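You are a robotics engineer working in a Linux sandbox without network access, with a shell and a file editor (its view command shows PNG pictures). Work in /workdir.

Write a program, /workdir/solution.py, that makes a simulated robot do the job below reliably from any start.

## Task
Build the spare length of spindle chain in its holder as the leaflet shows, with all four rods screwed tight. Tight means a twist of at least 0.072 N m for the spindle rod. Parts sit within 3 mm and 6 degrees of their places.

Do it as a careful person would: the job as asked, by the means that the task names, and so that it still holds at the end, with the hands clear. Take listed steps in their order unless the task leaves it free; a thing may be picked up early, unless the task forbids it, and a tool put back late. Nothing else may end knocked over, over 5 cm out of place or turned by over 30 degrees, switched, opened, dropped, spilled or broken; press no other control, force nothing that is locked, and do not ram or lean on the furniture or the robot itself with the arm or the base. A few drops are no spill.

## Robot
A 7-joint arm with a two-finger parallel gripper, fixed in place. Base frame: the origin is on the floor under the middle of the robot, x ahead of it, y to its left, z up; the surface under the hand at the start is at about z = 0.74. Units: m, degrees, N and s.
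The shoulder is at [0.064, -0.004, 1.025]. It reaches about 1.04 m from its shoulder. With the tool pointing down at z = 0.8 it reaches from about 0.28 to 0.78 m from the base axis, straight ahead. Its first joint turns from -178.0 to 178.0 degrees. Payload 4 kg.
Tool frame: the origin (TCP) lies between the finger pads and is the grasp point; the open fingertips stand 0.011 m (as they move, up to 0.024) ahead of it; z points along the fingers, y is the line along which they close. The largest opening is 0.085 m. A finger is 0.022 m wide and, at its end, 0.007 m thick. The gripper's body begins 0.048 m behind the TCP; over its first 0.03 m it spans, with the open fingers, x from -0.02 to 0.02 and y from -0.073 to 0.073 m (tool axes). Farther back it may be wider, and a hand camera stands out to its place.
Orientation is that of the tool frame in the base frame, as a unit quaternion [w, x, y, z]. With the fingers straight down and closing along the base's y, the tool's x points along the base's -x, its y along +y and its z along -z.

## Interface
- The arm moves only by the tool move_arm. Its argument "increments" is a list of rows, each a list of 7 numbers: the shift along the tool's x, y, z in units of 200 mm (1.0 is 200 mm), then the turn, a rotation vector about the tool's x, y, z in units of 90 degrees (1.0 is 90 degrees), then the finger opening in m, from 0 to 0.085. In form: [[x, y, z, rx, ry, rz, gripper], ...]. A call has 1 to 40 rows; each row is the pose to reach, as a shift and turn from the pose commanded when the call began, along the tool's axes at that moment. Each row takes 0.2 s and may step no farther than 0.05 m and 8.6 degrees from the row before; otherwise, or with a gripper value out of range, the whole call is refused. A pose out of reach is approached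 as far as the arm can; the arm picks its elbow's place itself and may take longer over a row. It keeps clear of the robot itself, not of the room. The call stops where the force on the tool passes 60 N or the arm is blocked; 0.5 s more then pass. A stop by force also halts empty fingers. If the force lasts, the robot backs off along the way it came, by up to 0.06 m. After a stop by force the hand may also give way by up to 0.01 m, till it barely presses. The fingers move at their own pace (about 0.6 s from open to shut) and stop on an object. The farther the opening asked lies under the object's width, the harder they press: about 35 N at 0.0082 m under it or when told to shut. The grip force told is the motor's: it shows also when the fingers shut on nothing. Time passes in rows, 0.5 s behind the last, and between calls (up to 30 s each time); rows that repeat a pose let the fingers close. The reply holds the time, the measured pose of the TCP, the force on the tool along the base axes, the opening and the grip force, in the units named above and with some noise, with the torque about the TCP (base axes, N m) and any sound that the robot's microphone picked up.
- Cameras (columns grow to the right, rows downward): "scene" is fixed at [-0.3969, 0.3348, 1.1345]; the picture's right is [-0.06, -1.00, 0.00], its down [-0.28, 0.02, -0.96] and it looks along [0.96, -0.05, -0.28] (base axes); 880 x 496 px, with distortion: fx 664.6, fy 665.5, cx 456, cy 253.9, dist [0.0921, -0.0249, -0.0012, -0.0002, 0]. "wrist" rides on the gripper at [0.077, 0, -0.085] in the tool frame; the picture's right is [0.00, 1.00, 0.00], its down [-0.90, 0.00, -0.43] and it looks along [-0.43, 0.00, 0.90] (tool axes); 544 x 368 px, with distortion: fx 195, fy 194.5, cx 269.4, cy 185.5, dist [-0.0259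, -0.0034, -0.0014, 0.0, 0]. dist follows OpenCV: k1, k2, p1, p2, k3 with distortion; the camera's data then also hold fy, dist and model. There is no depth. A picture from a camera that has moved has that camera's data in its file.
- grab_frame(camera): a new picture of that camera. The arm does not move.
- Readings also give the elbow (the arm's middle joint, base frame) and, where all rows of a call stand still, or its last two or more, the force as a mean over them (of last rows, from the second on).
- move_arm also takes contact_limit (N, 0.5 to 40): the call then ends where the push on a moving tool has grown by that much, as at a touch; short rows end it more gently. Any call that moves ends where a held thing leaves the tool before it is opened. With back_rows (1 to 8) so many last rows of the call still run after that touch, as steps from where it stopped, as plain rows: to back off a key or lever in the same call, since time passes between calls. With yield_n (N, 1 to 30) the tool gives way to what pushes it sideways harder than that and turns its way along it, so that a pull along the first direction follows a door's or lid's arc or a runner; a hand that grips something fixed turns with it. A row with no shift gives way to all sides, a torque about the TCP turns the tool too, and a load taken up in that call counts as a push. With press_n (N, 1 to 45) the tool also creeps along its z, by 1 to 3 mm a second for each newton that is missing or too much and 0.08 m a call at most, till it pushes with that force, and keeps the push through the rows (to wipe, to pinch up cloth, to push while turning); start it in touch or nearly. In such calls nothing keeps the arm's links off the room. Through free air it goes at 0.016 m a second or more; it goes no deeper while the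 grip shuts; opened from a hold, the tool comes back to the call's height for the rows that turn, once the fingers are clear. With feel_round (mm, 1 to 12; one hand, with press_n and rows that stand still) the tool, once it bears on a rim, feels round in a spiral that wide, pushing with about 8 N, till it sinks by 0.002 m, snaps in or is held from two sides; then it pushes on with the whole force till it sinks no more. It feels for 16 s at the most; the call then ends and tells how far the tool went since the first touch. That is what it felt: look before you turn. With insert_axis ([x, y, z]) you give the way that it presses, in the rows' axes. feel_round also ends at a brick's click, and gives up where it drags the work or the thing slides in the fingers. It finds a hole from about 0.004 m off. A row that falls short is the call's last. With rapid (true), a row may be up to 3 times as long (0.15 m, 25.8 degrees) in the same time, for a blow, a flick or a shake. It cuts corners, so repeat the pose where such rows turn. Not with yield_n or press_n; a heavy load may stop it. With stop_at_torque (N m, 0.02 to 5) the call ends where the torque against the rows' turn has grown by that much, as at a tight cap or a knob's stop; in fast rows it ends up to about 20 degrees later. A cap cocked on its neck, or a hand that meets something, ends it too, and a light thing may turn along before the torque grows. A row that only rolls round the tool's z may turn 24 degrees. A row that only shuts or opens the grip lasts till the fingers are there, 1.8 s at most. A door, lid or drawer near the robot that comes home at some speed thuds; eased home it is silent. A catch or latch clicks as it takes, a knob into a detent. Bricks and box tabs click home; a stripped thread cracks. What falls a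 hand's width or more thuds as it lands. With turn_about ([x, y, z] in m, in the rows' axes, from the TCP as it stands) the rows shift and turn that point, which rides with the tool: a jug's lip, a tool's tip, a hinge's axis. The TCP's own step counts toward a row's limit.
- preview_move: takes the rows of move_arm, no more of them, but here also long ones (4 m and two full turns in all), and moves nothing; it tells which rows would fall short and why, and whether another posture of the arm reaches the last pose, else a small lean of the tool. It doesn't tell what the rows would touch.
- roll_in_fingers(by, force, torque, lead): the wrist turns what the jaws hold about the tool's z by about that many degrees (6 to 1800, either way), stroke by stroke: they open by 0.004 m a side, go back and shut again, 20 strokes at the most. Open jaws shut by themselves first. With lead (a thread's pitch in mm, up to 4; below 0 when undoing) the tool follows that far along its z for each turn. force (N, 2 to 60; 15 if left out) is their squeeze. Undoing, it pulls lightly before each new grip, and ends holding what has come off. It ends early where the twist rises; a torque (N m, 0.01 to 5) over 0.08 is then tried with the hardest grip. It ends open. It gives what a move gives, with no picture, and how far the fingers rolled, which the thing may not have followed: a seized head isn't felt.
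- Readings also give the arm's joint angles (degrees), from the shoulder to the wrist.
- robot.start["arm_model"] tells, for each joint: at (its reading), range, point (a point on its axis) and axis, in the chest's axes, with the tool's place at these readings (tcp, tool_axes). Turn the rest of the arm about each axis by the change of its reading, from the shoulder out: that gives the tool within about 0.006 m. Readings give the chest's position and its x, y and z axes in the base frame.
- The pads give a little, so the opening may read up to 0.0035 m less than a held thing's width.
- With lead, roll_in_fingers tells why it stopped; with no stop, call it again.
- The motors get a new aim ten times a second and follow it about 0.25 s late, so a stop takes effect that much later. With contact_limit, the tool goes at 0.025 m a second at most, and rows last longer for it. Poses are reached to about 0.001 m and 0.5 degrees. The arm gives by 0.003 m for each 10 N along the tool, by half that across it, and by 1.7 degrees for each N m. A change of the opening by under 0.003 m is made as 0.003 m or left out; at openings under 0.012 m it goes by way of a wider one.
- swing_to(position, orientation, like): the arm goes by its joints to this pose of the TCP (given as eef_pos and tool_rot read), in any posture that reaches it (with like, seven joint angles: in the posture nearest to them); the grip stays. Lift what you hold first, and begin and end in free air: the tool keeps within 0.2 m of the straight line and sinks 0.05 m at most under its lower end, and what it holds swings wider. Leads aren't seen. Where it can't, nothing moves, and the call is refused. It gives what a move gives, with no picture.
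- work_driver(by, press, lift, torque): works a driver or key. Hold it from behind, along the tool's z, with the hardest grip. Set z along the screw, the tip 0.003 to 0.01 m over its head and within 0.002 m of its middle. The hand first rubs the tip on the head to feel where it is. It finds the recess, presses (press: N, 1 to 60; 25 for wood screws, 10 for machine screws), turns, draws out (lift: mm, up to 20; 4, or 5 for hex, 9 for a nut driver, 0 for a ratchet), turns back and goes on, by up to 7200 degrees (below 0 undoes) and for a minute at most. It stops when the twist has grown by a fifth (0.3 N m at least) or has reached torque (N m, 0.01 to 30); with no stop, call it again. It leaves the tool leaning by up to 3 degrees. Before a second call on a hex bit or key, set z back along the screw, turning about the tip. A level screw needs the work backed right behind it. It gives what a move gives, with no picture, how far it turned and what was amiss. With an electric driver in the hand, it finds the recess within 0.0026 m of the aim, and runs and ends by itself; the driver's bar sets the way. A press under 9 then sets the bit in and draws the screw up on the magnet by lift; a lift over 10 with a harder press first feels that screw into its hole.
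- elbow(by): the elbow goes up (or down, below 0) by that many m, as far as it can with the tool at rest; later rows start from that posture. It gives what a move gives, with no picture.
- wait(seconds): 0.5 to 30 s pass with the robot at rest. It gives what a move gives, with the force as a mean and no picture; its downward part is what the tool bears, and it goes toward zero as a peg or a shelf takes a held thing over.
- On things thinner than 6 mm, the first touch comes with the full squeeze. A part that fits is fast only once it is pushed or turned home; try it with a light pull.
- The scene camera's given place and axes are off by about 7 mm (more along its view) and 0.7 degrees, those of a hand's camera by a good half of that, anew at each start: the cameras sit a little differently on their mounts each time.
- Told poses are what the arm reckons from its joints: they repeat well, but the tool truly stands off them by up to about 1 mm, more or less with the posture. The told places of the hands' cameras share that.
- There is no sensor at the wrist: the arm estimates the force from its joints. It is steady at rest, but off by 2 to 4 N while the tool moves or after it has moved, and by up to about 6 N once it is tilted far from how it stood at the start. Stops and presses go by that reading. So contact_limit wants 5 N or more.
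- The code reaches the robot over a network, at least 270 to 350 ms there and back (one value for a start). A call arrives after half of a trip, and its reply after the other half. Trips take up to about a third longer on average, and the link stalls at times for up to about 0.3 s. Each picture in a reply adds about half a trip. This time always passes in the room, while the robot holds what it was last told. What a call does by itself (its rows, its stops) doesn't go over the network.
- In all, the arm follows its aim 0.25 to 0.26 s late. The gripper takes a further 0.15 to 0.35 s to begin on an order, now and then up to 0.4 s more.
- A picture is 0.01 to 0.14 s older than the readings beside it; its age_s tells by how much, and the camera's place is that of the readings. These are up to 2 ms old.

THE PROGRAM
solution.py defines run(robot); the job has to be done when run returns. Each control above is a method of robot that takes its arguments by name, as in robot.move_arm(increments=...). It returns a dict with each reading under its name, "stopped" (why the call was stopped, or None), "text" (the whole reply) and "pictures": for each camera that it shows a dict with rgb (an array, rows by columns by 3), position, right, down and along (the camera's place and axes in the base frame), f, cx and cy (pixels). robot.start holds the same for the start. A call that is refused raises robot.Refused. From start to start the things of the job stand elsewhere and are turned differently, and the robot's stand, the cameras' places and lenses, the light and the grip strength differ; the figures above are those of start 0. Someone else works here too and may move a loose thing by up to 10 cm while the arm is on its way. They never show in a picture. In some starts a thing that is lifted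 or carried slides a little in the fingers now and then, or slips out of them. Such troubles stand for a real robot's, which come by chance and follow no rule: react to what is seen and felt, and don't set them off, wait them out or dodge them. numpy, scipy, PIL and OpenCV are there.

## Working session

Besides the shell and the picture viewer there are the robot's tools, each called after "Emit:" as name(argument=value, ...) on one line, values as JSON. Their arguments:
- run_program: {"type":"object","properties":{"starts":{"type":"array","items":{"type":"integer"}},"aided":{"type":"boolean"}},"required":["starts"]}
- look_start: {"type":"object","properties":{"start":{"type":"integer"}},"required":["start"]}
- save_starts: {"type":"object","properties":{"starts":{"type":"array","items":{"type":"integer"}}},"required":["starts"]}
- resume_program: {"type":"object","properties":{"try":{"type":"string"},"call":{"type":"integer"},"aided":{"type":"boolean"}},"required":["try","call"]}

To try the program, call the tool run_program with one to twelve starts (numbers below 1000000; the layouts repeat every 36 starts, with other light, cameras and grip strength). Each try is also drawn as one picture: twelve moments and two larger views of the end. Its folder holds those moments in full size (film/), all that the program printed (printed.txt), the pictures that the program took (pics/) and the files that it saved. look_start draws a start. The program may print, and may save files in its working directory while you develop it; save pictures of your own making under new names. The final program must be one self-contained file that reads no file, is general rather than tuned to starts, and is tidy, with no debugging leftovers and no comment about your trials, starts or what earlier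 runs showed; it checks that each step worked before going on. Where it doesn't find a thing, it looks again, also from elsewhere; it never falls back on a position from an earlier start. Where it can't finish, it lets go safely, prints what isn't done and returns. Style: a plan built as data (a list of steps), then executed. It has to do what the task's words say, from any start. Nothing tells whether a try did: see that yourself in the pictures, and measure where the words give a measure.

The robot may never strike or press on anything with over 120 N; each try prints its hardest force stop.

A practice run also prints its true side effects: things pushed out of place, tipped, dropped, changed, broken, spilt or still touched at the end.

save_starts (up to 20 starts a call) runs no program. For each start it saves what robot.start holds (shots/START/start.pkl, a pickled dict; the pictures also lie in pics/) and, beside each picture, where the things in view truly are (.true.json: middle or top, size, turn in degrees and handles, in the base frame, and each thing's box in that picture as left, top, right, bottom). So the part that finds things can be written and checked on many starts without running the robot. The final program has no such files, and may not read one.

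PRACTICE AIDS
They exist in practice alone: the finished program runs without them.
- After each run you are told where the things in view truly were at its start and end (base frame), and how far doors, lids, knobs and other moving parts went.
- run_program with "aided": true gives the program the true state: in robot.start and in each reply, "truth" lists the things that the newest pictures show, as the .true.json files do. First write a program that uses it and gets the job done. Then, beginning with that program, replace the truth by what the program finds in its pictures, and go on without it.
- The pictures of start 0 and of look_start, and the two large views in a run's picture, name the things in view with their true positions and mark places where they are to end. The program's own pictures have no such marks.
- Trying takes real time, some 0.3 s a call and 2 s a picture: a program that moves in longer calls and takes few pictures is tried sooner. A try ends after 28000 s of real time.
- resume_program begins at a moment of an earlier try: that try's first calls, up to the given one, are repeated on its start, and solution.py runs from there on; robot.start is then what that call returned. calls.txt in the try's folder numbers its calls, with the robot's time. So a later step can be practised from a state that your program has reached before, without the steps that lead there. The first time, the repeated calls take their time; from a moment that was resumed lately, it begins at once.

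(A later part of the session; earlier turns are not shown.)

```bash
cd /workdir && ls && cat build.sh && wc -l src/*.py && cat src/a_geometry.py src/b_arm.py
```

```text
build.sh
dev
pics
runs
shots
solution.py
src
start0
tools_layout.py
#!/bin/bash
# build.sh [extra files...]  -> solution.py
cd /workdir; cat src/[a-z]_*.py "$@" > solution.py; python3 -c "import ast;ast.parse(open('solution.py').read())"
  235 src/a_geometry.py
  101 src/b_arm.py
  239 src/c_camera.py
  149 src/d_finder.py
  724 total
"""Build the spare length of spindle chain in its holder.

The hand camera calibrates itself on the holder, finds the parts in a survey of the bench and
measures each of them again before it is gripped, in the fingers and in its place.  PLAN, near
the end of the file, lists the leaflet's steps; Job carries them out and checks each one.
Lengths are in metres and angles in radians unless a comment says otherwise.
"""
from dataclasses import dataclass

import cv2
import numpy as np
from scipy.spatial.transform import Rotation

MM = 1e-3
DEG = np.pi / 180
UP = np.array([0.0, 0.0, 1.0])
SURFACE_GUESS = 0.74


class Trouble(Exception):
    """An attempt went wrong; the step may be tried afresh."""


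# ---------------------------------------------------------------- poses

def turn(vector):
    return cv2.Rodrigues(np.array(vector, float))[0]


def rotvec(matrix):
    return Rotation.from_matrix(matrix).as_rotvec()


def wrap(angle, period=2 * np.pi):
    return (angle + period / 2) % period - period / 2


def length(vectors):
    return np.linalg.norm(vectors, axis=-1)


class Pose:
    """A place p with axes R (as columns)."""

    def __init__(self, p=(0, 0, 0), R=np.eye(3)):
        self.p, self.R = np.array(p, float), np.array(R, float)

    def __matmul__(self, other):
        return Pose(self.out(other.p), self.R @ other.R)

    def inverse(self):
        return Pose(-self.p @ self.R, self.R.T)

    def out(self, points):
        return np.asarray(points) @ self.R.T + self.p

    def into(self, points):
        return (np.asarray(points) - self.p) @ self.R

    def shifted(self, shift):
        return Pose(self.p + shift, self.R)

    def raised(self, height):
        return self.shifted(UP * height)

    def at_height(self, z):
        return self.raised(z - self.p[2])

    def nudged(self, change):
        """Shifted by change[:3] and turned by change[3:6], both in the pose's own axes."""
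        return self @ Pose(change[:3], turn(change[3:6]))

    @property
    def yaw(self):
        return np.arctan2(self.R[1, 0], self.R[0, 0])

    @property
    def lean(self):
        return np.arccos(min(1.0, abs(self.R[2, 2])))


def upright(p, yaw=0.0):
    return Pose(p, turn(UP * yaw))


def hand_axes(yaw, tilt=0.0):
    """Fingers down, the camera towards yaw; a tilt above 0 points the fingers that way too."""
    return turn(UP * yaw) @ np.diag([1.0, -1.0, -1.0]) @ turn([0, tilt, 0])


# ---------------------------------------------------------------- shapes

@dataclass
class Prism:
    """A rectangle (half sizes hx, hy) widened by a radius r and drawn up from z0 to z1, in mm.

    edges: 'all' where every edge shows in pictures, 'outline' where only the silhouette does,
    'top' for the upper rim alone and '' where none can be relied on.
    """
    r: float
    z0: float
    z1: float
    x: float = 0.0
    hx: float = 0.0
    hy: float = 0.0
    edges: str = 'outline'
    hole: bool = False
    taper: float = 0.0

    def contains(self, points):
        x, y, z = np.moveaxis(points / MM, -1, 0)
        off = np.hypot(np.maximum(abs(x - self.x) - self.hx, 0), np.maximum(abs(y) - self.hy, 0))
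        radius = self.r - self.taper * (z - self.z0) / (self.z1 - self.z0)
        return (off <= radius) & (z > self.z0 - 0.3 * self.hole) & (z < self.z1 + 0.3 * self.hole)

    def rim(self, z, gap):
        """Points round the prism at height z, about gap apart (mm), and their outward normals."""
        radius = self.r - self.taper * (z - self.z0) / (self.z1 - self.z0)
        half = np.array([self.hx, self.hy, 0.0])
        count = max(16, int(2 * np.pi * radius / gap)) if radius else 0
        angles = (np.arange(count) + 0.5) * 2 * np.pi / max(count, 1)
        normals = [np.stack([np.cos(angles), np.sin(angles), 0 * angles], 1)]
        cores = [np.sign(normals[0]) * half]
        for along in (0, 1):
            count = int(2 * half[along] / gap)
            run = ((np.arange(count) + 0.5) / max(count, 1) * 2 - 1) * half[along]
            for side in (-1, 1):
                normal = np.eye(3)[1 - along] * side
                normals.append(np.tile(normal, (count, 1)))
                cores.append(normal * half + run[:, None] * np.eye(3)[along])
        normals = np.vstack(normals)
        return (np.vstack(cores) + normals * radius + [self.x, 0, z]) * MM, normals


class Shape:
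    """A thing made of prisms; its origin is the middle of its underside."""

    def __init__(self, *prisms, gap=1.0):
        self.prisms, self.gap = prisms, gap
        self.height = max(prism.z1 for prism in prisms) * MM
        self.cloud = np.vstack([prism.rim(z, 3.0)[0] for prism in prisms if not prism.hole
                                for z in np.linspace(prism.z0, prism.z1, 2 + int((prism.z1 - prism.z0) / 6))])

    def contains(self, points):
        inside = np.zeros(points.shape[:-1], bool)
        for prism in self.prisms:
            inside = inside & ~prism.contains(points) if prism.hole else inside | prism.contains(points)
        return inside

    def edges(self, eye):
        """Points and tangents of the edges that face an eye, given in the shape's own frame."""
        points, tangents = [], []
        for prism in (prism for prism in self.prisms if prism.edges):
            outward = -1 if prism.hole else 1
            for z, end in ((prism.z1, 1), (prism.z0, -1))[:1 if prism.edges == 'top' else 2]:
                rim, normals = prism.rim(z, self.gap)
                side_shows = outward * ((eye - rim) * normals).sum(1) > 0
                end_shows = end * (eye[2] - z * MM) > 0
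                keep = side_shows != end_shows if prism.edges == 'outline' else side_shows | end_shows
                points.append(rim[keep])
                tangents.append(np.cross(UP, normals[keep]))
            if prism.edges != 'top' and not (prism.hole or prism.hx):
                sight = (eye - [prism.x * MM, 0, 0]) * [1, 1, 0]
                share = min(1.0, prism.r * MM / length(sight))
                ahead = sight / length(sight)
                z = np.arange(prism.z0 + 1, prism.z1, 2 * self.gap)
                radius = prism.r - prism.taper * (z - prism.z0) / (prism.z1 - prism.z0)
                for side in (-1, 1):
                    normal = share * ahead + side * np.sqrt(1 - share ** 2) * np.cross(UP, ahead)
                    points.append((radius[:, None] * normal + z[:, None] * UP + [prism.x, 0, 0]) * MM)
                    tangents.append(np.tile(UP, (len(z), 1)))
        return np.vstack(points), np.vstack(tangents)


HALF_PITCH = 17.5
ENDS = (-HALF_PITCH, HALF_PITCH)
HOLDER_TOP, WALL_HEIGHT, PIN_HEIGHT, REST_HEIGHT = 12 * MM, 5 * MM, 31 * MM, 13 * MM
ROD_FOOT_IN_RACK, RACK_HEIGHT, ROD_SHOULDER = 5 * MM, 31 * MM, 98 * MM

HOLDER = Shape(Prism(0, -12, 0, hx=89.3, hy=29.6, edges='top'),
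               Prism(0, 0, 5, hx=66, hy=12.5, edges=''), gap=3.0)
PIN_TIP = Shape(Prism(3, 24, 31, taper=0.8, edges='top'))
SHAPES = {
    'pin link': Shape(Prism(7, 0, 3, hx=HALF_PITCH),
                      *(Prism(3, 3, 24, x, edges='') for x in ENDS),
                      *(Prism(3, 24, 31, x, taper=0.8, edges='top') for x in ENDS)),
    'inner link': Shape(Prism(7, 0, 3, hx=HALF_PITCH), Prism(7, 14, 17, hx=HALF_PITCH),
                        *(Prism(6.5, 3, 14, x, edges='') for x in ENDS),
                        *(Prism(3.4, 0, 17, x, hole=True, edges='top') for x in ENDS)),
    'steel bush': Shape(Prism(6.5, 0, 17, edges='top'), Prism(3.4, 0, 17, hole=True, edges='top'), gap=0.7),
    'outer plate': Shape(Prism(7, 0, 3, hx=HALF_PITCH), *(Prism(3.4, 0, 3, x, hole=True) for x in ENDS)),
    'spindle rod': Shape(Prism(7, 0, 24), Prism(5, 24, 98), Prism(3, 98, 127), Prism(3, 127, 133, taper=1.5)),
    'spindle collar': Shape(Prism(10, 0, 22, edges='all'), Prism(4, 0, 22, hole=True, edges='top')),
}


@dataclass(eq=False)
class Thing:
    kind: str
    pose: Pose
    score: float = 0.0

    @property
    def shape(self):
        return SHAPES[self.kind]

    @property
    def cloud(self):
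        return self.pose.out(self.shape.cloud)


# ---------------------------------------------------------------- the hand's outline

def fingertip(opening):
    """How far the fingertips stand ahead of the TCP; they swing forward as they close."""
    return np.sqrt(0.0575 ** 2 - (opening / 2 - 0.0055) ** 2) - 0.033


def hand_boxes(opening):
    """Boxes (lowest and highest corner, tool frame) that enclose the hand, fingers first."""
    w, t = opening / 2 / MM, fingertip(opening) / MM
    paired = [((-11, w, t - 6), (11, w + 9, t)),
              ((-11, w, t - 38), (11, w + 14, t - 6)),
              ((-19, w, t - 46), (19, w + 25, t - 38)),
              ((-19, w * 0.7, t - 62), (19, w + 39 - w / 8, t - 46)),
              ((-20, 0, -110), (20, 64 + w / 3, min(-48, t - 62)))]
    boxes = [box for (x0, y0, z0), (x1, y1, z1) in paired
             for box in (((x0, y0, z0), (x1, y1, z1)), ((x0, -y1, z0), (x1, -y0, z1)))]
    boxes += [((-40, -40, -340), (40, 40, -95)),
              ((-57, -20, -135), (-30, 20, -82)),
              ((40, -16, -135), (105, 16, -80)),
              ((30, -48, -180), (90, 48, -136))]
    return np.array(boxes, float) * MM


# ---------------------------------------------------------------- the arm

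class Arm:
    """Moves the tool to poses of the base frame and keeps the newest reading."""

    def __init__(self, robot):
        self.robot, self.reading = robot, robot.start
        self.aim = self.pose
        self.grip = min(0.085, self.reading['opening'])
        model = robot.start['arm_model']
        points = np.array(model['point']) + robot.start['chest position']
        self.shoulder = np.array([*points[0, :2], points[1, 2]])
        self.span = length(points[3] - points[1]) + length(points[5] - points[3])
        self.hand_length = length(points[5] - robot.start['chest position'] - model['tcp'])

    @property
    def pose(self):
        w, x, y, z = self.reading['tool_rot']
        return Pose(self.reading['eef_pos'], Rotation.from_quat([x, y, z, w]).as_matrix())

    @property
    def opening(self):
        return self.reading['opening']

    @property
    def stopped(self):
        return bool(self.reading['stopped'])

    def bearing(self, point):
        return np.arctan2(point[1] - self.shoulder[1], point[0] - self.shoulder[0])

    def twist(self, pose):
        """The hand's yaw against the arm's bearing; the last joint ends near half a turn of it."""
        return wrap(np.arctan2(pose.R[0, 1], -pose.R[1, 1]) - self.bearing(pose.p))

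    def reaches(self, pose):
        wrist = pose.out([0, 0, -self.hand_length]) - self.shoulder
        return 0.265 < length(wrist) < self.span - 0.012 and abs(self.twist(pose)) < 160 * DEG

    def way(self, start, end, step=0.045, sweep=8.0 * DEG):
        """Poses along a straight line; the yaw goes round the way that the last joint allows."""
        swing = wrap(self.bearing(end.p) - self.bearing(start.p)) + self.twist(end) - self.twist(start)
        rest = rotvec(start.R.T @ turn(-UP * swing) @ end.R)
        count = int(np.ceil(max(length(end.p - start.p) / step, np.hypot(swing, length(rest)) * 1.05 / sweep, 1)))
        return [Pose(start.p + (end.p - start.p) * share, turn(UP * swing * share) @ start.R @ turn(rest * share))
                for share in np.arange(1, count + 1) / count]

    def rows(self, poses):
        moves = [self.aim.inverse() @ pose for pose in poses]
        return [[*map(float, move.p / 0.2), *map(float, rotvec(move.R) / (np.pi / 2)), float(self.grip)]
                for move in moves]

    def take(self, reading, aim=None):
        """Keep a reply; where the tool is not at the aim, the robot has dropped that aim too."""
        self.reading = reading
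        miss = aim and aim.inverse() @ self.pose
        if not miss or self.stopped or length(miss.p) > 3 * MM or length(rotvec(miss.R)) > 1.2 * DEG:
            self.aim = self.pose
        else:
            self.aim = aim.nudged(0.3 * np.r_[miss.p, rotvec(miss.R)])

    def move(self, *goals, grip=None, step=0.045, **options):
        """Go through the goals in straight lines; true if the tool got to the last one."""
        self.grip = self.grip if grip is None else grip
        poses = [self.aim]
        for goal in goals:
            poses += self.way(poses[-1], goal, step)
        poses = poses[1:]
        while poses:
            count = 40 if self.turns_little(poses[:40]) else 18
            batch, poses = poses[:count], poses[count:]
            self.take(self.robot.move_arm(increments=self.rows(batch), **options), batch[-1])
            if self.stopped or length(self.pose.p - batch[-1].p) > 6 * MM:
                return False
        return length(rotvec(self.pose.R.T @ goals[-1].R)) < 2 * DEG

    def turns_little(self, poses):
        return all(length(rotvec(self.aim.R.T @ pose.R)) < 150 * DEG for pose in poses)

    def go(self, *goals, **options):
        if not self.move(*goals, **options):
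            raise Trouble('the arm did not get where it was sent')

    def settle(self, goal, within=0.4 * MM):
        """Go to a pose and correct what the readings show of a sideways miss."""
        self.go(goal)
        for _ in range(3):
            miss = (goal.p - self.pose.p) * [1, 1, 0]
            if length(miss) < within:
                break
            self.go(self.aim.shifted(0.8 * miss))

    def lower(self, goal, limit=8.0, step=2 * MM):
        """Go slowly to a pose; true if something was touched on the way."""
        self.move(goal, step=step, contact_limit=limit)
        return self.stopped

    def set_grip(self, opening):
        self.move(self.aim, grip=min(max(opening, 0.0), 0.085))
```

```bash
cd /workdir && cat src/c_camera.py src/d_finder.py && ls dev runs && cat dev/view.py
```

```text
# ---------------------------------------------------------------- the hand camera

def sample(image, pixels):
    flat = pixels.reshape(-1, 2).astype(np.float32)
    padded = np.resize(flat, (-(-len(flat) // 1024), 1024, 2))
    values = cv2.remap(image, padded, None, cv2.INTER_LINEAR, borderMode=cv2.BORDER_REPLICATE)
    return values.reshape(-1, *image.shape[2:])[:len(flat)].reshape(pixels.shape[:-1] + image.shape[2:])


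def told_pose(picture):
    u, _, v = np.linalg.svd(np.array([picture['right'], picture['down'], picture['along']]).T)
    return Pose(picture['position'], u @ v)


class Camera:
    """What is known of the hand camera: its told mount and the correction found for it.

    The correction holds a shift, a turn, a change of the focal length and one of the centre.
    """

    def __init__(self):
        self.correction = np.zeros(9)
        self.mounts = []

    def note_mount(self, tool, picture):
        mount = tool.inverse() @ told_pose(picture)
        self.mounts.append(np.r_[mount.p, rotvec(mount.R)])

    @property
    def told_mount(self):
        return Pose().nudged(np.mean(self.mounts, 0))

    @property
    def mount(self):
        return self.told_mount.nudged(self.correction)


class View:
    """One picture of the hand camera, with the maps that the measurements use."""

    def __init__(self, picture, camera, opening):
        self.camera, self.opening, self.told = camera, opening, told_pose(picture)
        self.focal = np.array([picture['f'], picture.get('fy', picture['f'])])
        self.centre = np.array([picture['cx'], picture['cy']])
        self.dist = picture.get('dist', np.zeros(5))
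        self.rgb = np.asarray(picture['rgb'])
        image = cv2.GaussianBlur(self.rgb.astype(np.float32), (0, 0), 0.6)
        red, green, blue = np.log(np.moveaxis(image, 2, 0) + 6)
        greenish = (green - red > 0.3) & (blue - green < 0.08)
        mat = np.median(image[greenish], 0) if greenish.sum() > 500 else np.array([50.0, 115.0, 90.0])
        mat_red, mat_green, mat_blue = np.log(mat + 6)
        self.bare = (np.clip(((green - red) / (mat_green - mat_red) - 0.3) / 0.45, 0, 1)
                     * np.clip((0.3 - (blue - green) + (mat_blue - mat_green)) / 0.12, 0, 1)).astype(np.float32)
        self.light = np.log((image.mean(2) + 6) / (mat.mean() + 6)).astype(np.float32)
        self.warmth = (red - blue - 0.25 * (mat_red - mat_blue)).astype(np.float32)
        tone = np.sqrt((image + 6) / np.float32(mat.mean() + 6))
        gx, gy = (cv2.Sobel(tone, cv2.CV_32F, *order, ksize=3) / 8 for order in ((1, 0), (0, 1)))
        self.slopes = np.dstack([(gx * gx).mean(2), (gx * gy).mean(2), (gy * gy).mean(2)])

    @property
    def eye(self):
        return self.told.nudged(self.camera.correction)

    @property
    def tool(self):
        return self.told @ self.camera.told_mount.inverse()

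    def project(self, points):
        x, y, z = np.moveaxis(self.eye.into(points), -1, 0)
        x, y = (np.clip(value / np.maximum(z, 1e-3), -1.7, 1.7) for value in (x, y))
        k1, k2, p1, p2, k3 = self.dist
        rr = np.minimum(x * x + y * y, 3.6)
        gain = 1 + rr * (k1 + rr * (k2 + rr * k3))
        bent = np.stack([x * gain + 2 * p1 * x * y + p2 * (rr + 2 * x * x),
                         y * gain + p1 * (rr + 2 * y * y) + 2 * p2 * x * y], -1)
        return bent * self.focal * (1 + self.camera.correction[6]) + self.centre + self.camera.correction[7:]

    def in_frame(self, pixels, border=4):
        return ((pixels > border) & (pixels < np.array(self.rgb.shape[1::-1]) - 1 - border)).all(-1)

    def past_hand(self, points, margin=0.7 * MM):
        """Whether the line of sight to each point misses the fingers and the gripper's body."""
        tool = self.tool
        start = tool.into(self.eye.p)
        ray = tool.into(points) - start
        ray = np.where(abs(ray) < 1e-9, 1e-9, ray)
        free = np.ones(points.shape[:-1], bool)
        for low, high in hand_boxes(self.opening)[:-2]:
            a, b = (low - margin - start) / ray, (high + margin - start) / ray
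            free &= np.maximum(np.minimum(a, b).max(-1), 0) > np.minimum(np.maximum(a, b).min(-1), 1)
        return free

    def edge_strength(self, pixels, normals):
        xx, xy, yy = np.moveaxis(sample(self.slopes, pixels), -1, 0)
        nx, ny = normals[..., 0], normals[..., 1]
        return np.sqrt(np.maximum(xx * nx * nx + 2 * xy * nx * ny + yy * ny * ny, 0))


# ---------------------------------------------------------------- fitting shapes to edges

CLEAR_EDGE = 0.03
SIGHT_STEPS = np.r_[0.6, 1.2, 2, 3:20:1.5, 20:60:3, 60:170:5] * MM


class Contour:
    """The edges of a shape that one view can see, and where the picture has them."""

    def __init__(self, view, shape, pose, hiders=(), above=-np.inf):
        self.view = view
        points, tangents = shape.edges(pose.into(view.eye.p))
        world = pose.out(points)
        sight = view.eye.p - world
        lines = world[:, None] + (sight / length(sight)[:, None])[:, None] * SIGHT_STEPS[:, None]
        hidden = shape.contains(pose.into(lines)).any(1)
        for thing in hiders:
            hidden |= thing.shape.contains(thing.pose.into(lines)).any(1)
        pixels = view.project(world)
        keep = ~hidden & view.past_hand(world) & view.in_frame(pixels) & (world[:, 2] > above)
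        along = view.project(pose.out(points + 0.1 * MM * tangents)) - pixels
        self.points = points[keep]
        self.normals = (along[:, ::-1] * [1, -1] / (length(along)[:, None] + 1e-12))[keep]
        self.targets, self.weights = pixels[keep], np.zeros(keep.sum())

    def pixels(self, pose):
        return self.view.project(pose.out(self.points))

    def snap(self, pose, reach):
        """Find the picture's edge for each point, at most reach pixels from where it should be."""
        if not len(self.points):
            return
        pixels, offsets = self.pixels(pose), np.arange(-reach - 0.5, reach + 0.6, 0.5)
        strength = self.view.edge_strength(pixels[:, None] + offsets[:, None] * self.normals[:, None],
                                           self.normals[:, None])
        before, here, after = strength[:, :-2], strength[:, 1:-1], strength[:, 2:]
        merit = np.sqrt(here) * np.exp(-0.7 * (offsets[1:-1] / reach) ** 2) * ((here >= before) & (here > after))
        pick = np.arange(len(pixels)), merit.argmax(1)
        near = offsets[1:-1][pick[1]]
        a, b, c = (self.view.edge_strength(pixels + (near + step)[:, None] * self.normals, self.normals)
                   for step in (-0.8, 0, 0.8))
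        offset = near + 0.8 * np.clip(0.5 * (a - c) / np.minimum(a - 2 * b + c, -1e-6), -0.6, 0.6)
        self.targets = pixels + offset[:, None] * self.normals
        self.weights = np.clip(b / CLEAR_EDGE - 0.3, 0, 1) * (merit[pick] > 0)

    def misses(self, pose):
        return ((self.pixels(pose) - self.targets) * self.normals).sum(1)


def refine(contours, place, values, spread, reaches):
    """Robust least squares of the contours' misses over values, with a Gaussian prior round 0.

    place turns the values into the shape's pose.  A view counts as a dozen measurements,
    since the errors along one edge go together.
    """
    free = np.flatnonzero(spread)

    def misses(trial):
        pose = place(trial)
        return np.concatenate([contour.misses(pose) for contour in contours])

    for reach in reaches:
        for contour in contours:
            contour.snap(place(values), reach)
        trust = np.concatenate([contour.weights * min(1, 12 / max(1, len(contour.weights))) for contour in contours])
        steps = np.diag(spread)[free] * 1e-3
        miss = misses(values)
        slope = np.stack([(misses(values + step) - miss) * 1e3 for step in steps], 1)
        change = np.zeros(len(free))
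        for _ in range(4):
            weight = trust / 0.25 ** 2 / (1 + ((miss + slope @ change) / (0.3 * reach)) ** 2)
            change = -np.linalg.solve(slope.T @ (slope * weight[:, None]) + np.eye(len(free)),
                                      slope.T @ (weight * miss) + values[free] / spread[free])
        values = values.copy()
        values[free] += change * spread[free]
    return values


def agreement(contours, pose):
    """The share of the contours' points that lie on a clear edge of the pictures."""
    for contour in contours:
        contour.snap(pose, 1.5)
    hits = np.concatenate([contour.weights * (abs(contour.misses(pose)) < 0.9) for contour in contours])
    return hits.sum() / max(len(hits), 12)


def fit(views, shape, pose, spread, search=(), pivot=(0, 0, 0), **sight):
    """The pose at which a shape's edges match the pictures best, and how well they match.

    spread tells how far the pose may be off, as shifts (mm) and turns (degrees) in its own axes
    about the pivot; search lists (axis, range, step) in the same units for a coarse search first.
    """
    units = np.repeat([MM, DEG], 3)
    centre = Pose(pivot)

    def place(values):
        return (pose @ centre).nudged(values) @ centre.inverse()

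    def contours_at(values):
        return [Contour(view, shape, place(values), **sight) for view in views]

    values = np.zeros(6)
    contours = contours_at(values)
    if sum(len(contour.points) for contour in contours) < 8:
        return pose, 0.0
    if search:
        axes = [axis for axis, _, _ in search]
        grid = np.stack(np.meshgrid(*(np.arange(-far, far + step / 2, step) for _, far, step in search)), -1)
        grid = grid.reshape(-1, len(axes)) * units[axes]
        merit = np.zeros(len(grid))
        for contour in (contour for contour in contours if len(contour.points)):
            pixels = contour.pixels(pose)
            slope = np.stack([contour.pixels(place(np.eye(6)[axis] * 1e-4)) - pixels for axis in axes]) * 1e4
            strength = contour.view.edge_strength(pixels + np.tensordot(grid, slope, 1), contour.normals)
            merit += np.tanh(strength / (2 * CLEAR_EDGE)).sum(1)
        merit *= 1 - 0.02 * ((grid / (np.array(spread) * units)[axes]) ** 2).sum(1)
        values[axes] = grid[merit.argmax()]
        contours = contours_at(values)
    values = refine(contours, place, values, np.array(spread) * units, (2.5, 2.0))
    contours = contours_at(values)
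    values = refine(contours, place, values, np.array(spread) * units, (1.5, 1.5))
    return place(values), agreement(contours, place(values))


def calibrate(camera, views, holder, reaches):
    """Fit the camera's correction and the holder's pose together; returns that pose and its match."""
    spread = np.r_[np.array([6, 6, 10]) * MM, [1 * DEG] * 3, 0.002, 0.6, 0.6,
                   np.array([30, 30, 1]) * MM, 0, 0, 10 * DEG]
    origin = holder.at_height(SURFACE_GUESS + HOLDER_TOP)

    def place(values):
        camera.correction = values[:9]
        return origin.nudged(values[9:])

    values = np.r_[camera.correction, 0, 0, holder.p[2] - origin.p[2], 0, 0, 0]
    for reach in reaches:
        contours = [Contour(view, HOLDER, place(values)) for view in views]
        values = refine(contours, place, values, spread, (reach, reach))
    return place(values), agreement(contours, place(values))


# ---------------------------------------------------------------- finding things on the bench

class Chart:
    """Views laid over a level grid round a pose, so that what lies at a given height lines up."""

    def __init__(self, views, origin, half_x, half_y, cell):
        self.views, self.origin, self.cell = views, origin, cell
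        x, y = np.meshgrid(np.arange(-half_x, half_x, cell), np.arange(-half_y, half_y, cell))
        self.points = origin.out(np.stack([x, y, 0 * x], -1))
        self.layers = {}

    def weight(self, view, points):
        """How much a view counts at each point: near and steep views count most."""
        coarse = points[::4, ::4]
        seen = view.past_hand(coarse, 3 * MM) & view.in_frame(view.project(coarse), 8)
        sight = view.eye.p - coarse
        weight = seen * (sight[..., 2] / length(sight)) ** 2 * (0.2 / length(sight)) ** 2
        return cv2.resize(weight.astype(np.float32), points.shape[1::-1])

    def looks(self, height):
        points = self.points + UP * height
        for view in self.views:
            yield self.weight(view, points), sample(np.dstack([1 - view.bare, view.light, view.warmth]),
                                                    view.project(points))

    def layer(self, height):
        """Means over the views of cover (0 for bare mat), light and warmth, and where any view sees."""
        if height not in self.layers:
            total, weights = 0, 1e-6
            for weight, values in self.looks(height):
                total, weights = total + weight[..., None] * values, weights + weight
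            self.layers[height] = (*np.moveaxis(total / weights[..., None], -1, 0), weights > 0.01)
        return self.layers[height]

    def mean_over(self, image, region, size, yaw=0.0):
        """The mean of a map over region(x, y) (mm, within size), turned by yaw, round each cell."""
        count = int(size * MM / self.cell) + 1
        x, y = np.meshgrid(*[np.arange(-count, count + 1) * self.cell / MM] * 2)
        kernel = region(x * np.cos(yaw) + y * np.sin(yaw), y * np.cos(yaw) - x * np.sin(yaw)).astype(np.float32)
        return cv2.filter2D(np.ascontiguousarray(image, np.float32), -1, kernel / kernel.sum())

    def peaks(self, score, least, apart):
        """Local bests of a score map, best first, as (row, column)."""
        size = 2 * int(apart / self.cell) + 1
        best = (score >= cv2.dilate(score, np.ones((size, size), np.uint8))) & (score > least)
        return sorted(map(tuple, np.argwhere(best)), key=lambda at: -score[at])

    def best_turned(self, rate, step):
        """The best score over all yaws of a thing that looks alike from both ends, and its yaw."""
        yaws = np.arange(0, np.pi - 1e-6, step)
        scores = np.stack([rate(yaw) for yaw in yaws])
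        return scores.max(0), yaws[scores.argmax(0)] + self.origin.yaw


def ramp(value, low, high):
    return np.clip((value - low) / (high - low), 0, 1)


def band(inner, outer, half_x=0.0, half_y=0.0):
    """The region between two distances from a point, a line or a rectangle."""
    def region(x, y):
        off = np.hypot(np.maximum(abs(x) - half_x, 0), np.maximum(abs(y) - half_y, 0))
        return (off >= inner) & (off <= outer)
    return region


def spot(at, radius):
    return lambda x, y: np.hypot(x - at, y) <= radius


def holder_candidates(view):
    """Poses at which a picture shows a cool grey slab of the holder's size on the mat."""
    chart = Chart([view], upright([*view.tool.p[:2], SURFACE_GUESS]), 0.6, 0.6, 3 * MM)
    cover, light, warmth, seen = chart.layer(HOLDER_TOP)
    steel = seen * cover * ramp(light, -0.6, -0.2) * ramp(warmth, 0.25, 0.1) + 0.4 * ~seen
    bare = seen * (1 - cover) + 0.4 * ~seen
    score, yaws = chart.best_turned(lambda yaw: chart.mean_over(steel, band(0, 0, 86, 27), 92, yaw)
                                    * chart.mean_over(bare, band(7, 17, 90, 30), 114, yaw), 5 * DEG)
    return [upright(chart.points[at] + UP * HOLDER_TOP, yaws[at]) for at in chart.peaks(score, 0.35, 0.06)[:3]]


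def ring_score(chart, height, bore, radius):
    """How much each cell looks like the middle of a light ring with a dark bore."""
    cover, light, _, seen = chart.layer(height)
    face, size = band(bore + 0.6, radius - 0.8), radius + 7
    contrast = chart.mean_over(light, face, size) - chart.mean_over(light, band(0, bore - 1.2), size)
    covered = chart.mean_over(cover, face, size)
    around = chart.mean_over(cover, band(radius + 2.5, radius + 6), size)
    even = np.min([chart.mean_over(cover, lambda x, y: face(x, y) & (x > abs(y)), size, quarter * np.pi / 2)
                   for quarter in range(4)], 0)
    return seen * ramp(contrast, 0.03, 0.45) * ramp(even, 0.2, 0.8) * ramp(covered - around, 0.1, 0.65)


def link_score(chart, kind, height, yaw):
    """How much each cell looks like the middle of a link or plate whose face is at that height."""
    cover, light, _, seen = chart.layer(height)

    def mean(image, region):
        return chart.mean_over(image, region, 32, yaw)

    face, around = band(0, 5.5, 7), band(9, 13, HALF_PITCH)
    face_light = mean(light, face)
    if kind == 'outer plate':
        dark = cover * ramp(light, 0.25, -0.15)
        body = mean(dark, lambda x, y: band(0, 6, HALF_PITCH)(x, y) & (np.hypot(abs(x) - HALF_PITCH, y) > 4))
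        holes = np.mean([mean(light, spot(x, 2)) for x in ENDS], 0) - face_light
        return (seen * ramp(body - mean(dark, around), 0.15, 0.7) * ramp(holes, -0.05, 0.25)
                * ramp(mean(cover * (1 - dark), around), 0.2, 0.45))
    body = ramp(mean(cover, band(0, 6, HALF_PITCH)) - mean(cover, around), 0.2, 0.8)
    body *= seen * ramp(mean(cover, face), 0.5, 0.9) * ramp(face_light, 0.75, 0.45)
    if kind == 'inner link':
        rims = [mean(light, lambda x, y, at=at: band(4, 6)(x - at, y)) - mean(light, spot(at, 2.2)) for at in ENDS]
        return body * ramp(np.minimum(*rims), -0.1, 0.15)
    tip_cover, tip_light, _, _ = chart.layer(PIN_HEIGHT - 2 * MM)
    tips = [mean(tip_cover * ramp(tip_light, -0.35, 0.2), spot(x, 2)) for x in ENDS]
    return body * ramp(np.minimum(*tips), 0.0, 0.4)


def rod_score(chart):
    """How much each cell looks like the axis of a black rod that stands in the rack."""
    levels = []
    for height in (0.045, 0.07, 0.095):
        cover, light, _, seen = chart.layer(height)
        dark = seen * cover * ramp(light, -0.15, -0.5)
        levels.append(chart.mean_over(dark, band(0, 3), 16) - 0.7 * chart.mean_over(dark, band(10, 15), 16))
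    return ramp(np.min(levels, 0), 0.15, 0.7)


def find_parts(chart, kinds, least=0.15):
    """The upright parts of these kinds that a chart shows, best first; one claim to each spot."""
    claims = []
    for kind in kinds:
        foot, yaws = 0.0, np.zeros(chart.points.shape[:2])
        if kind == 'spindle rod':
            foot, score = ROD_FOOT_IN_RACK, rod_score(chart)
        elif kind == 'spindle collar':
            score = ring_score(chart, 22 * MM, 4.0, 10.0)
        elif kind == 'steel bush':
            score = ring_score(chart, 17 * MM, 3.4, 6.5)
        else:
            foot = REST_HEIGHT if kind == 'outer plate' else 0.0
            face = 3 * MM if kind == 'pin link' else 17 * MM
            score, yaws = chart.best_turned(lambda yaw: link_score(chart, kind, face, yaw), 10 * DEG)
        score = cv2.GaussianBlur(score.astype(np.float32), (0, 0), 0.7)
        claims += [Thing(kind, upright(chart.points[at] + UP * foot, yaws[at]), float(score[at]))
                   for at in chart.peaks(score, least, 8 * MM)]
    return claims


dev:
base.py
cal0.py
cal1.py
cal2.py
hand.py
pics
runs
shots
t_hold.py
v0.py
view.py

runs:
003_start0
004_start0
004_start6
005_start0
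006_start0
007_start0
008_start0
009_start0
010_start0
import sys,pickle,cv2,numpy as np
def sheet(ims,cols,path):
    h=max(i.shape[0] for i in ims); w=max(i.shape[1] for i in ims)
    rows=(len(ims)+cols-1)//cols
    S=np.zeros((rows*h,cols*w,3),np.uint8)
    for k,i in enumerate(ims): S[k//cols*h:k//cols*h+i.shape[0],k%cols*w:k%cols*w+i.shape[1]]=i
    cv2.imwrite(path,S[...,::-1])
def crop(im,cx,cy,w,h,z):
    M=np.array([[z,0,-(cx-w/2)*z],[0,z,-(cy-h/2)*z]],float)
    return cv2.warpAffine(im,M,(int(w*z),int(h*z)),flags=cv2.INTER_CUBIC)
```

View /workdir/start0/pics/000_scene.png

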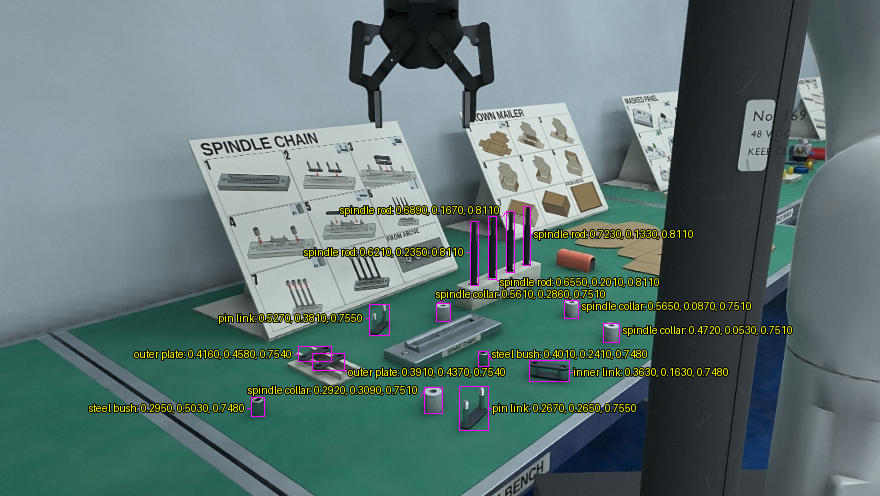

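View /workdir/start0/pics/000_wrist.png

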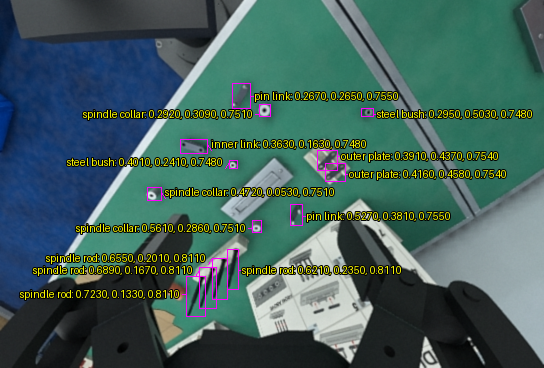

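```bash
cd /workdir && cat dev/base.py | head -80; cat dev/t_hold.py; python3 - <<'E'
import json,glob,numpy as np,pickle
print(sorted(glob.glob('shots/0/**',recursive=True)))
t=json.load(open(glob.glob('shots/0/**/*wrist.true.json',recursive=True)[0]))
print(json.dumps(t)[:1200])
s=pickle.load(open('runs/004_start0/shots.pkl','rb'))
print(type(s),len(s),s[0].keys())
print({k:(v if k!='rgb' else v.shape) for k,v in s[0].items() if k not in('truth','read')})
E
```

```text
import pickle, time
import numpy as np
from scipy.spatial.transform import Rotation as Rot
def quat_mat(q): return Rot.from_quat([q[1],q[2],q[3],q[0]]).as_matrix()
def down(yaw,tilt=0.):
    c,s=np.cos(np.radians(yaw)),np.sin(np.radians(yaw))
    R=np.array([[c,s,0],[s,-c,0],[0,0,-1.]])
    return R@Rot.from_euler('y',tilt,degrees=True).as_matrix()
def tip(w): return .011+np.sqrt(.0575**2-(w/2-.0055)**2)-.044
class Arm:
    def __init__(s,robot):
        s.r=robot; s.last=robot.start; s.grip=float(min(.085,robot.start['opening'])); s.shots=[]
        s.sync()
    def sync(s):
        s.p=np.array(s.last['eef_pos']); s.R=quat_mat(s.last['tool_rot'])
    def log(s,tag,p=None):
        L=s.last; e=np.array(L['eef_pos'])-(s.p if p is None else p)
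        extra=[l for l in L['text'].split('\n') if not l.startswith(('time_s','eef_pos','tool_rot','ft_force','torque:','opening','finger_force','joint','elbow','chest'))]
        print(tag,L['eef_pos'],'err',(e*1000).round(1),'F',L['ft_force'],'T',L['torque'],'op',L['opening'],L['finger_force'],'j7',L['joint angles'][6],'t',L['time_s'],*extra)
    def go(s,p,R=None,grip=None,step=.045,hold=0,tag='go',**kw):
        R=s.R if R is None else R
        if grip is not None: s.grip=grip
        d=s.R.T@(np.array(p)-s.p); w=Rot.from_matrix(s.R.T@R).as_rotvec()
        n=int(max(1,np.ceil(np.linalg.norm(d)/step),np.ceil(np.degrees(np.linalg.norm(w))/8.4)))
        rows=[[*(d*k/n/.2),*(w*k/n/(np.pi/2)),s.grip] for k in list(range(1,n+1))+[n]*hold]
        s.last=s.r.move_arm(increments=[[float(x) for x in r] for r in rows],**kw)
        s.p=np.array(p,float); s.R=R
        if tag: s.log(tag)
        if s.last['stopped'] or np.linalg.norm(np.array(s.last['eef_pos'])-s.p)>.002: s.sync()
        return s.last
    def settle(s,p,R,tol=.0004):
        p=np.array(p); s.go(p,R,tag=None)
        for k in range(5):
            e=p-s.last['eef_pos']
            if np.linalg.norm(e[:2])<tol and abs(e[2])<.0006: break
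            s.go(s.p+.8*e,tag=None)
        s.log('settle%d'%k,p)
    def snap(s,cam='wrist',tag=''):
        r=s.r.grab_frame(camera=cam); r['read']=s.last; r['tag']=tag; s.shots.append(r); return r
    def save(s): pickle.dump(s.shots,open('shots.pkl','wb'))
import sys,pickle,json,time; sys.path.insert(0,'/workdir')
from solution import *
from view import *
ims=[]
for i in range(36):
    s=pickle.load(open(f'shots/{i}/start.pkl','rb')); pic=s['pictures']['wrist']
    class R: start=s
    arm=Arm(R); cam=Camera(); cam.note_mount(arm.pose,pic); v=View(pic,cam,s['opening'])
    th={}
    for c in ('scene','wrist'):
        for t in json.load(open(f'shots/{i}/pics/000_{c}.true.json'))['things']: th[(t['name'],tuple(t['centre']))]=t
    rods=[t for t in th.values() if t['name']=='spindle rod']; rack=upright(np.mean([t['centre'] for t in rods],0),rods[0]['yaw']*DEG)
    t0=time.time(); C=holder_candidates(v)
    print(i,[((rack.into(c.p)[:2]*1000).round().tolist(),round(wrap(c.yaw-rack.yaw,np.pi)/DEG)) for c in C],round(time.time()-t0,1),end=' | ')
    if i in(0,3,21,22):
        g=v.rgb.copy(); ims+= [np.dstack([(v.bare*255).astype(np.uint8)]*3)]
sheet(ims,2,'pics/a.png')
['shots/0/', 'shots/0/pics', 'shots/0/pics/000_scene.json', 'shots/0/pics/000_scene.png', 'shots/0/pics/000_scene.true.json', 'shots/0/pics/000_wrist.json', 'shots/0/pics/000_wrist.png', 'shots/0/pics/000_wrist.true.json', 'shots/0/start.pkl']
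{"time_s": 0.0, "things": [{"name": "inner link", "centre": [0.363, 0.163, 0.748], "size": [0.049, 0.014, 0.017], "yaw": -109.0, "tilt": 0, "foot_top_z": [0.74, 0.757], "box": [180, 139, 207, 153]}, {"name": "pin link", "centre": [0.527, 0.381, 0.755], "size": [0.049, 0.014, 0.031], "yaw": -20.0, "tilt": 0, "foot_top_z": [0.74, 0.771], "box": [290, 204, 302, 225]}, {"name": "steel bush", "centre": [0.401, 0.241, 0.748], "size": [0.013, 0.013, 0.017], "yaw": 59.0, "tilt": 0, "foot_top_z": [0.74, 0.757], "box": [229, 160, 237, 168]}, {"name": "outer plate", "centre": [0.391, 0.437, 0.754], "size": [0.049, 0.014, 0.003], "yaw": -39.0, "tilt": 0, "foot_top_z": [0.753, 0.756], "box": [317, 150, 337, 170]}, {"name": "pin link", "centre": [0.267, 0.265, 0.755], "size": [0.049, 0.014, 0.031], "yaw": 146.0, "tilt": 0, "foot_top_z": [0.74, 0.771], "box": [232, 83, 250, 108]}, {"name": "steel bush", "centre": [0.295, 0.503, 0.748], "size": [0.013, 0.013, 0.017], "yaw": 70.0, "tilt": 0, "foot_top_z": [0.74, 0.757], "box": [361, 108, 373, 116]}, {"name": "outer plate", "centre": [0.416, 0.458, 0.754], "size": [0.049, 0.014, 0.003], "yaw": -45.0, "tilt": 0, "foot_top_z": [0.753, 0.756], "box": [
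<class 'list'> 19 dict_keys(['stopped', 'text', 'taken', 'truth', 'pictures', 'read'])
{'stopped': None, 'text': 'taken', 'taken': '', 'pictures': {'wrist': {'position': array([0.4271, 0.2968, 0.9853]), 'right': array([-0.,  1.,  0.]), 'down': array([ 0.9032, -0.    ,  0.4293]), 'along': array([ 0.4293,  0.    , -0.9032]), 'f': 195.0, 'cx': 269.4, 'cy': 185.5, 'fy': 194.5, 'dist': array([-0.0259, -0.0034, -0.0014,  0.    ,  0.    ]), 'model': 'radial', 'age_s': 0.046, 'rgb': array([[[ 11,  45,  90],
        [ 16,  47,  92],
        [ 22,  52,  96],
        ...,
        [ 47, 103,  85],
        [ 45, 102,  84],
        [ 44, 101,  83]],

       [[ 12,  46,  91],
        [ 15,  47,  91],
        [ 21,  51,  94],
        ...,
        [ 49, 105,  88],
        [ 47, 103,  86],
        [ 44, 101,  84]],

       [[ 13,  44,  90],
        [ 16,  47,  91],
        [ 22,  51,  94],
        ...,
        [ 49, 104,  87],
        [ 48, 105,  87],
        [ 45, 102,  85]],

       ...,

       [[ 35,  38,  39],
        [ 34,  37,  39],
        [ 34,  37,  39],
        ...,
        [ 29,  33,  33],
        [ 28,  32,  31],
        [ 30,  35,  34]],

       [[ 33,  36,  36],
        [ 33,  37,  38],
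        [ 33,  36,  38],
        ...,
        [ 32,  35,  36],
        [ 30,  33,  34],
        [ 27,  31,  31]],

       [[ 33,  37,  35],
        [ 34,  37,  37],
        [ 34,  37,  38],
        ...,
        [ 32,  35,  37],
        [ 33,  36,  37],
        [ 32,  36,  37]]], shape=(368, 544, 3), dtype=uint8)}}}
```

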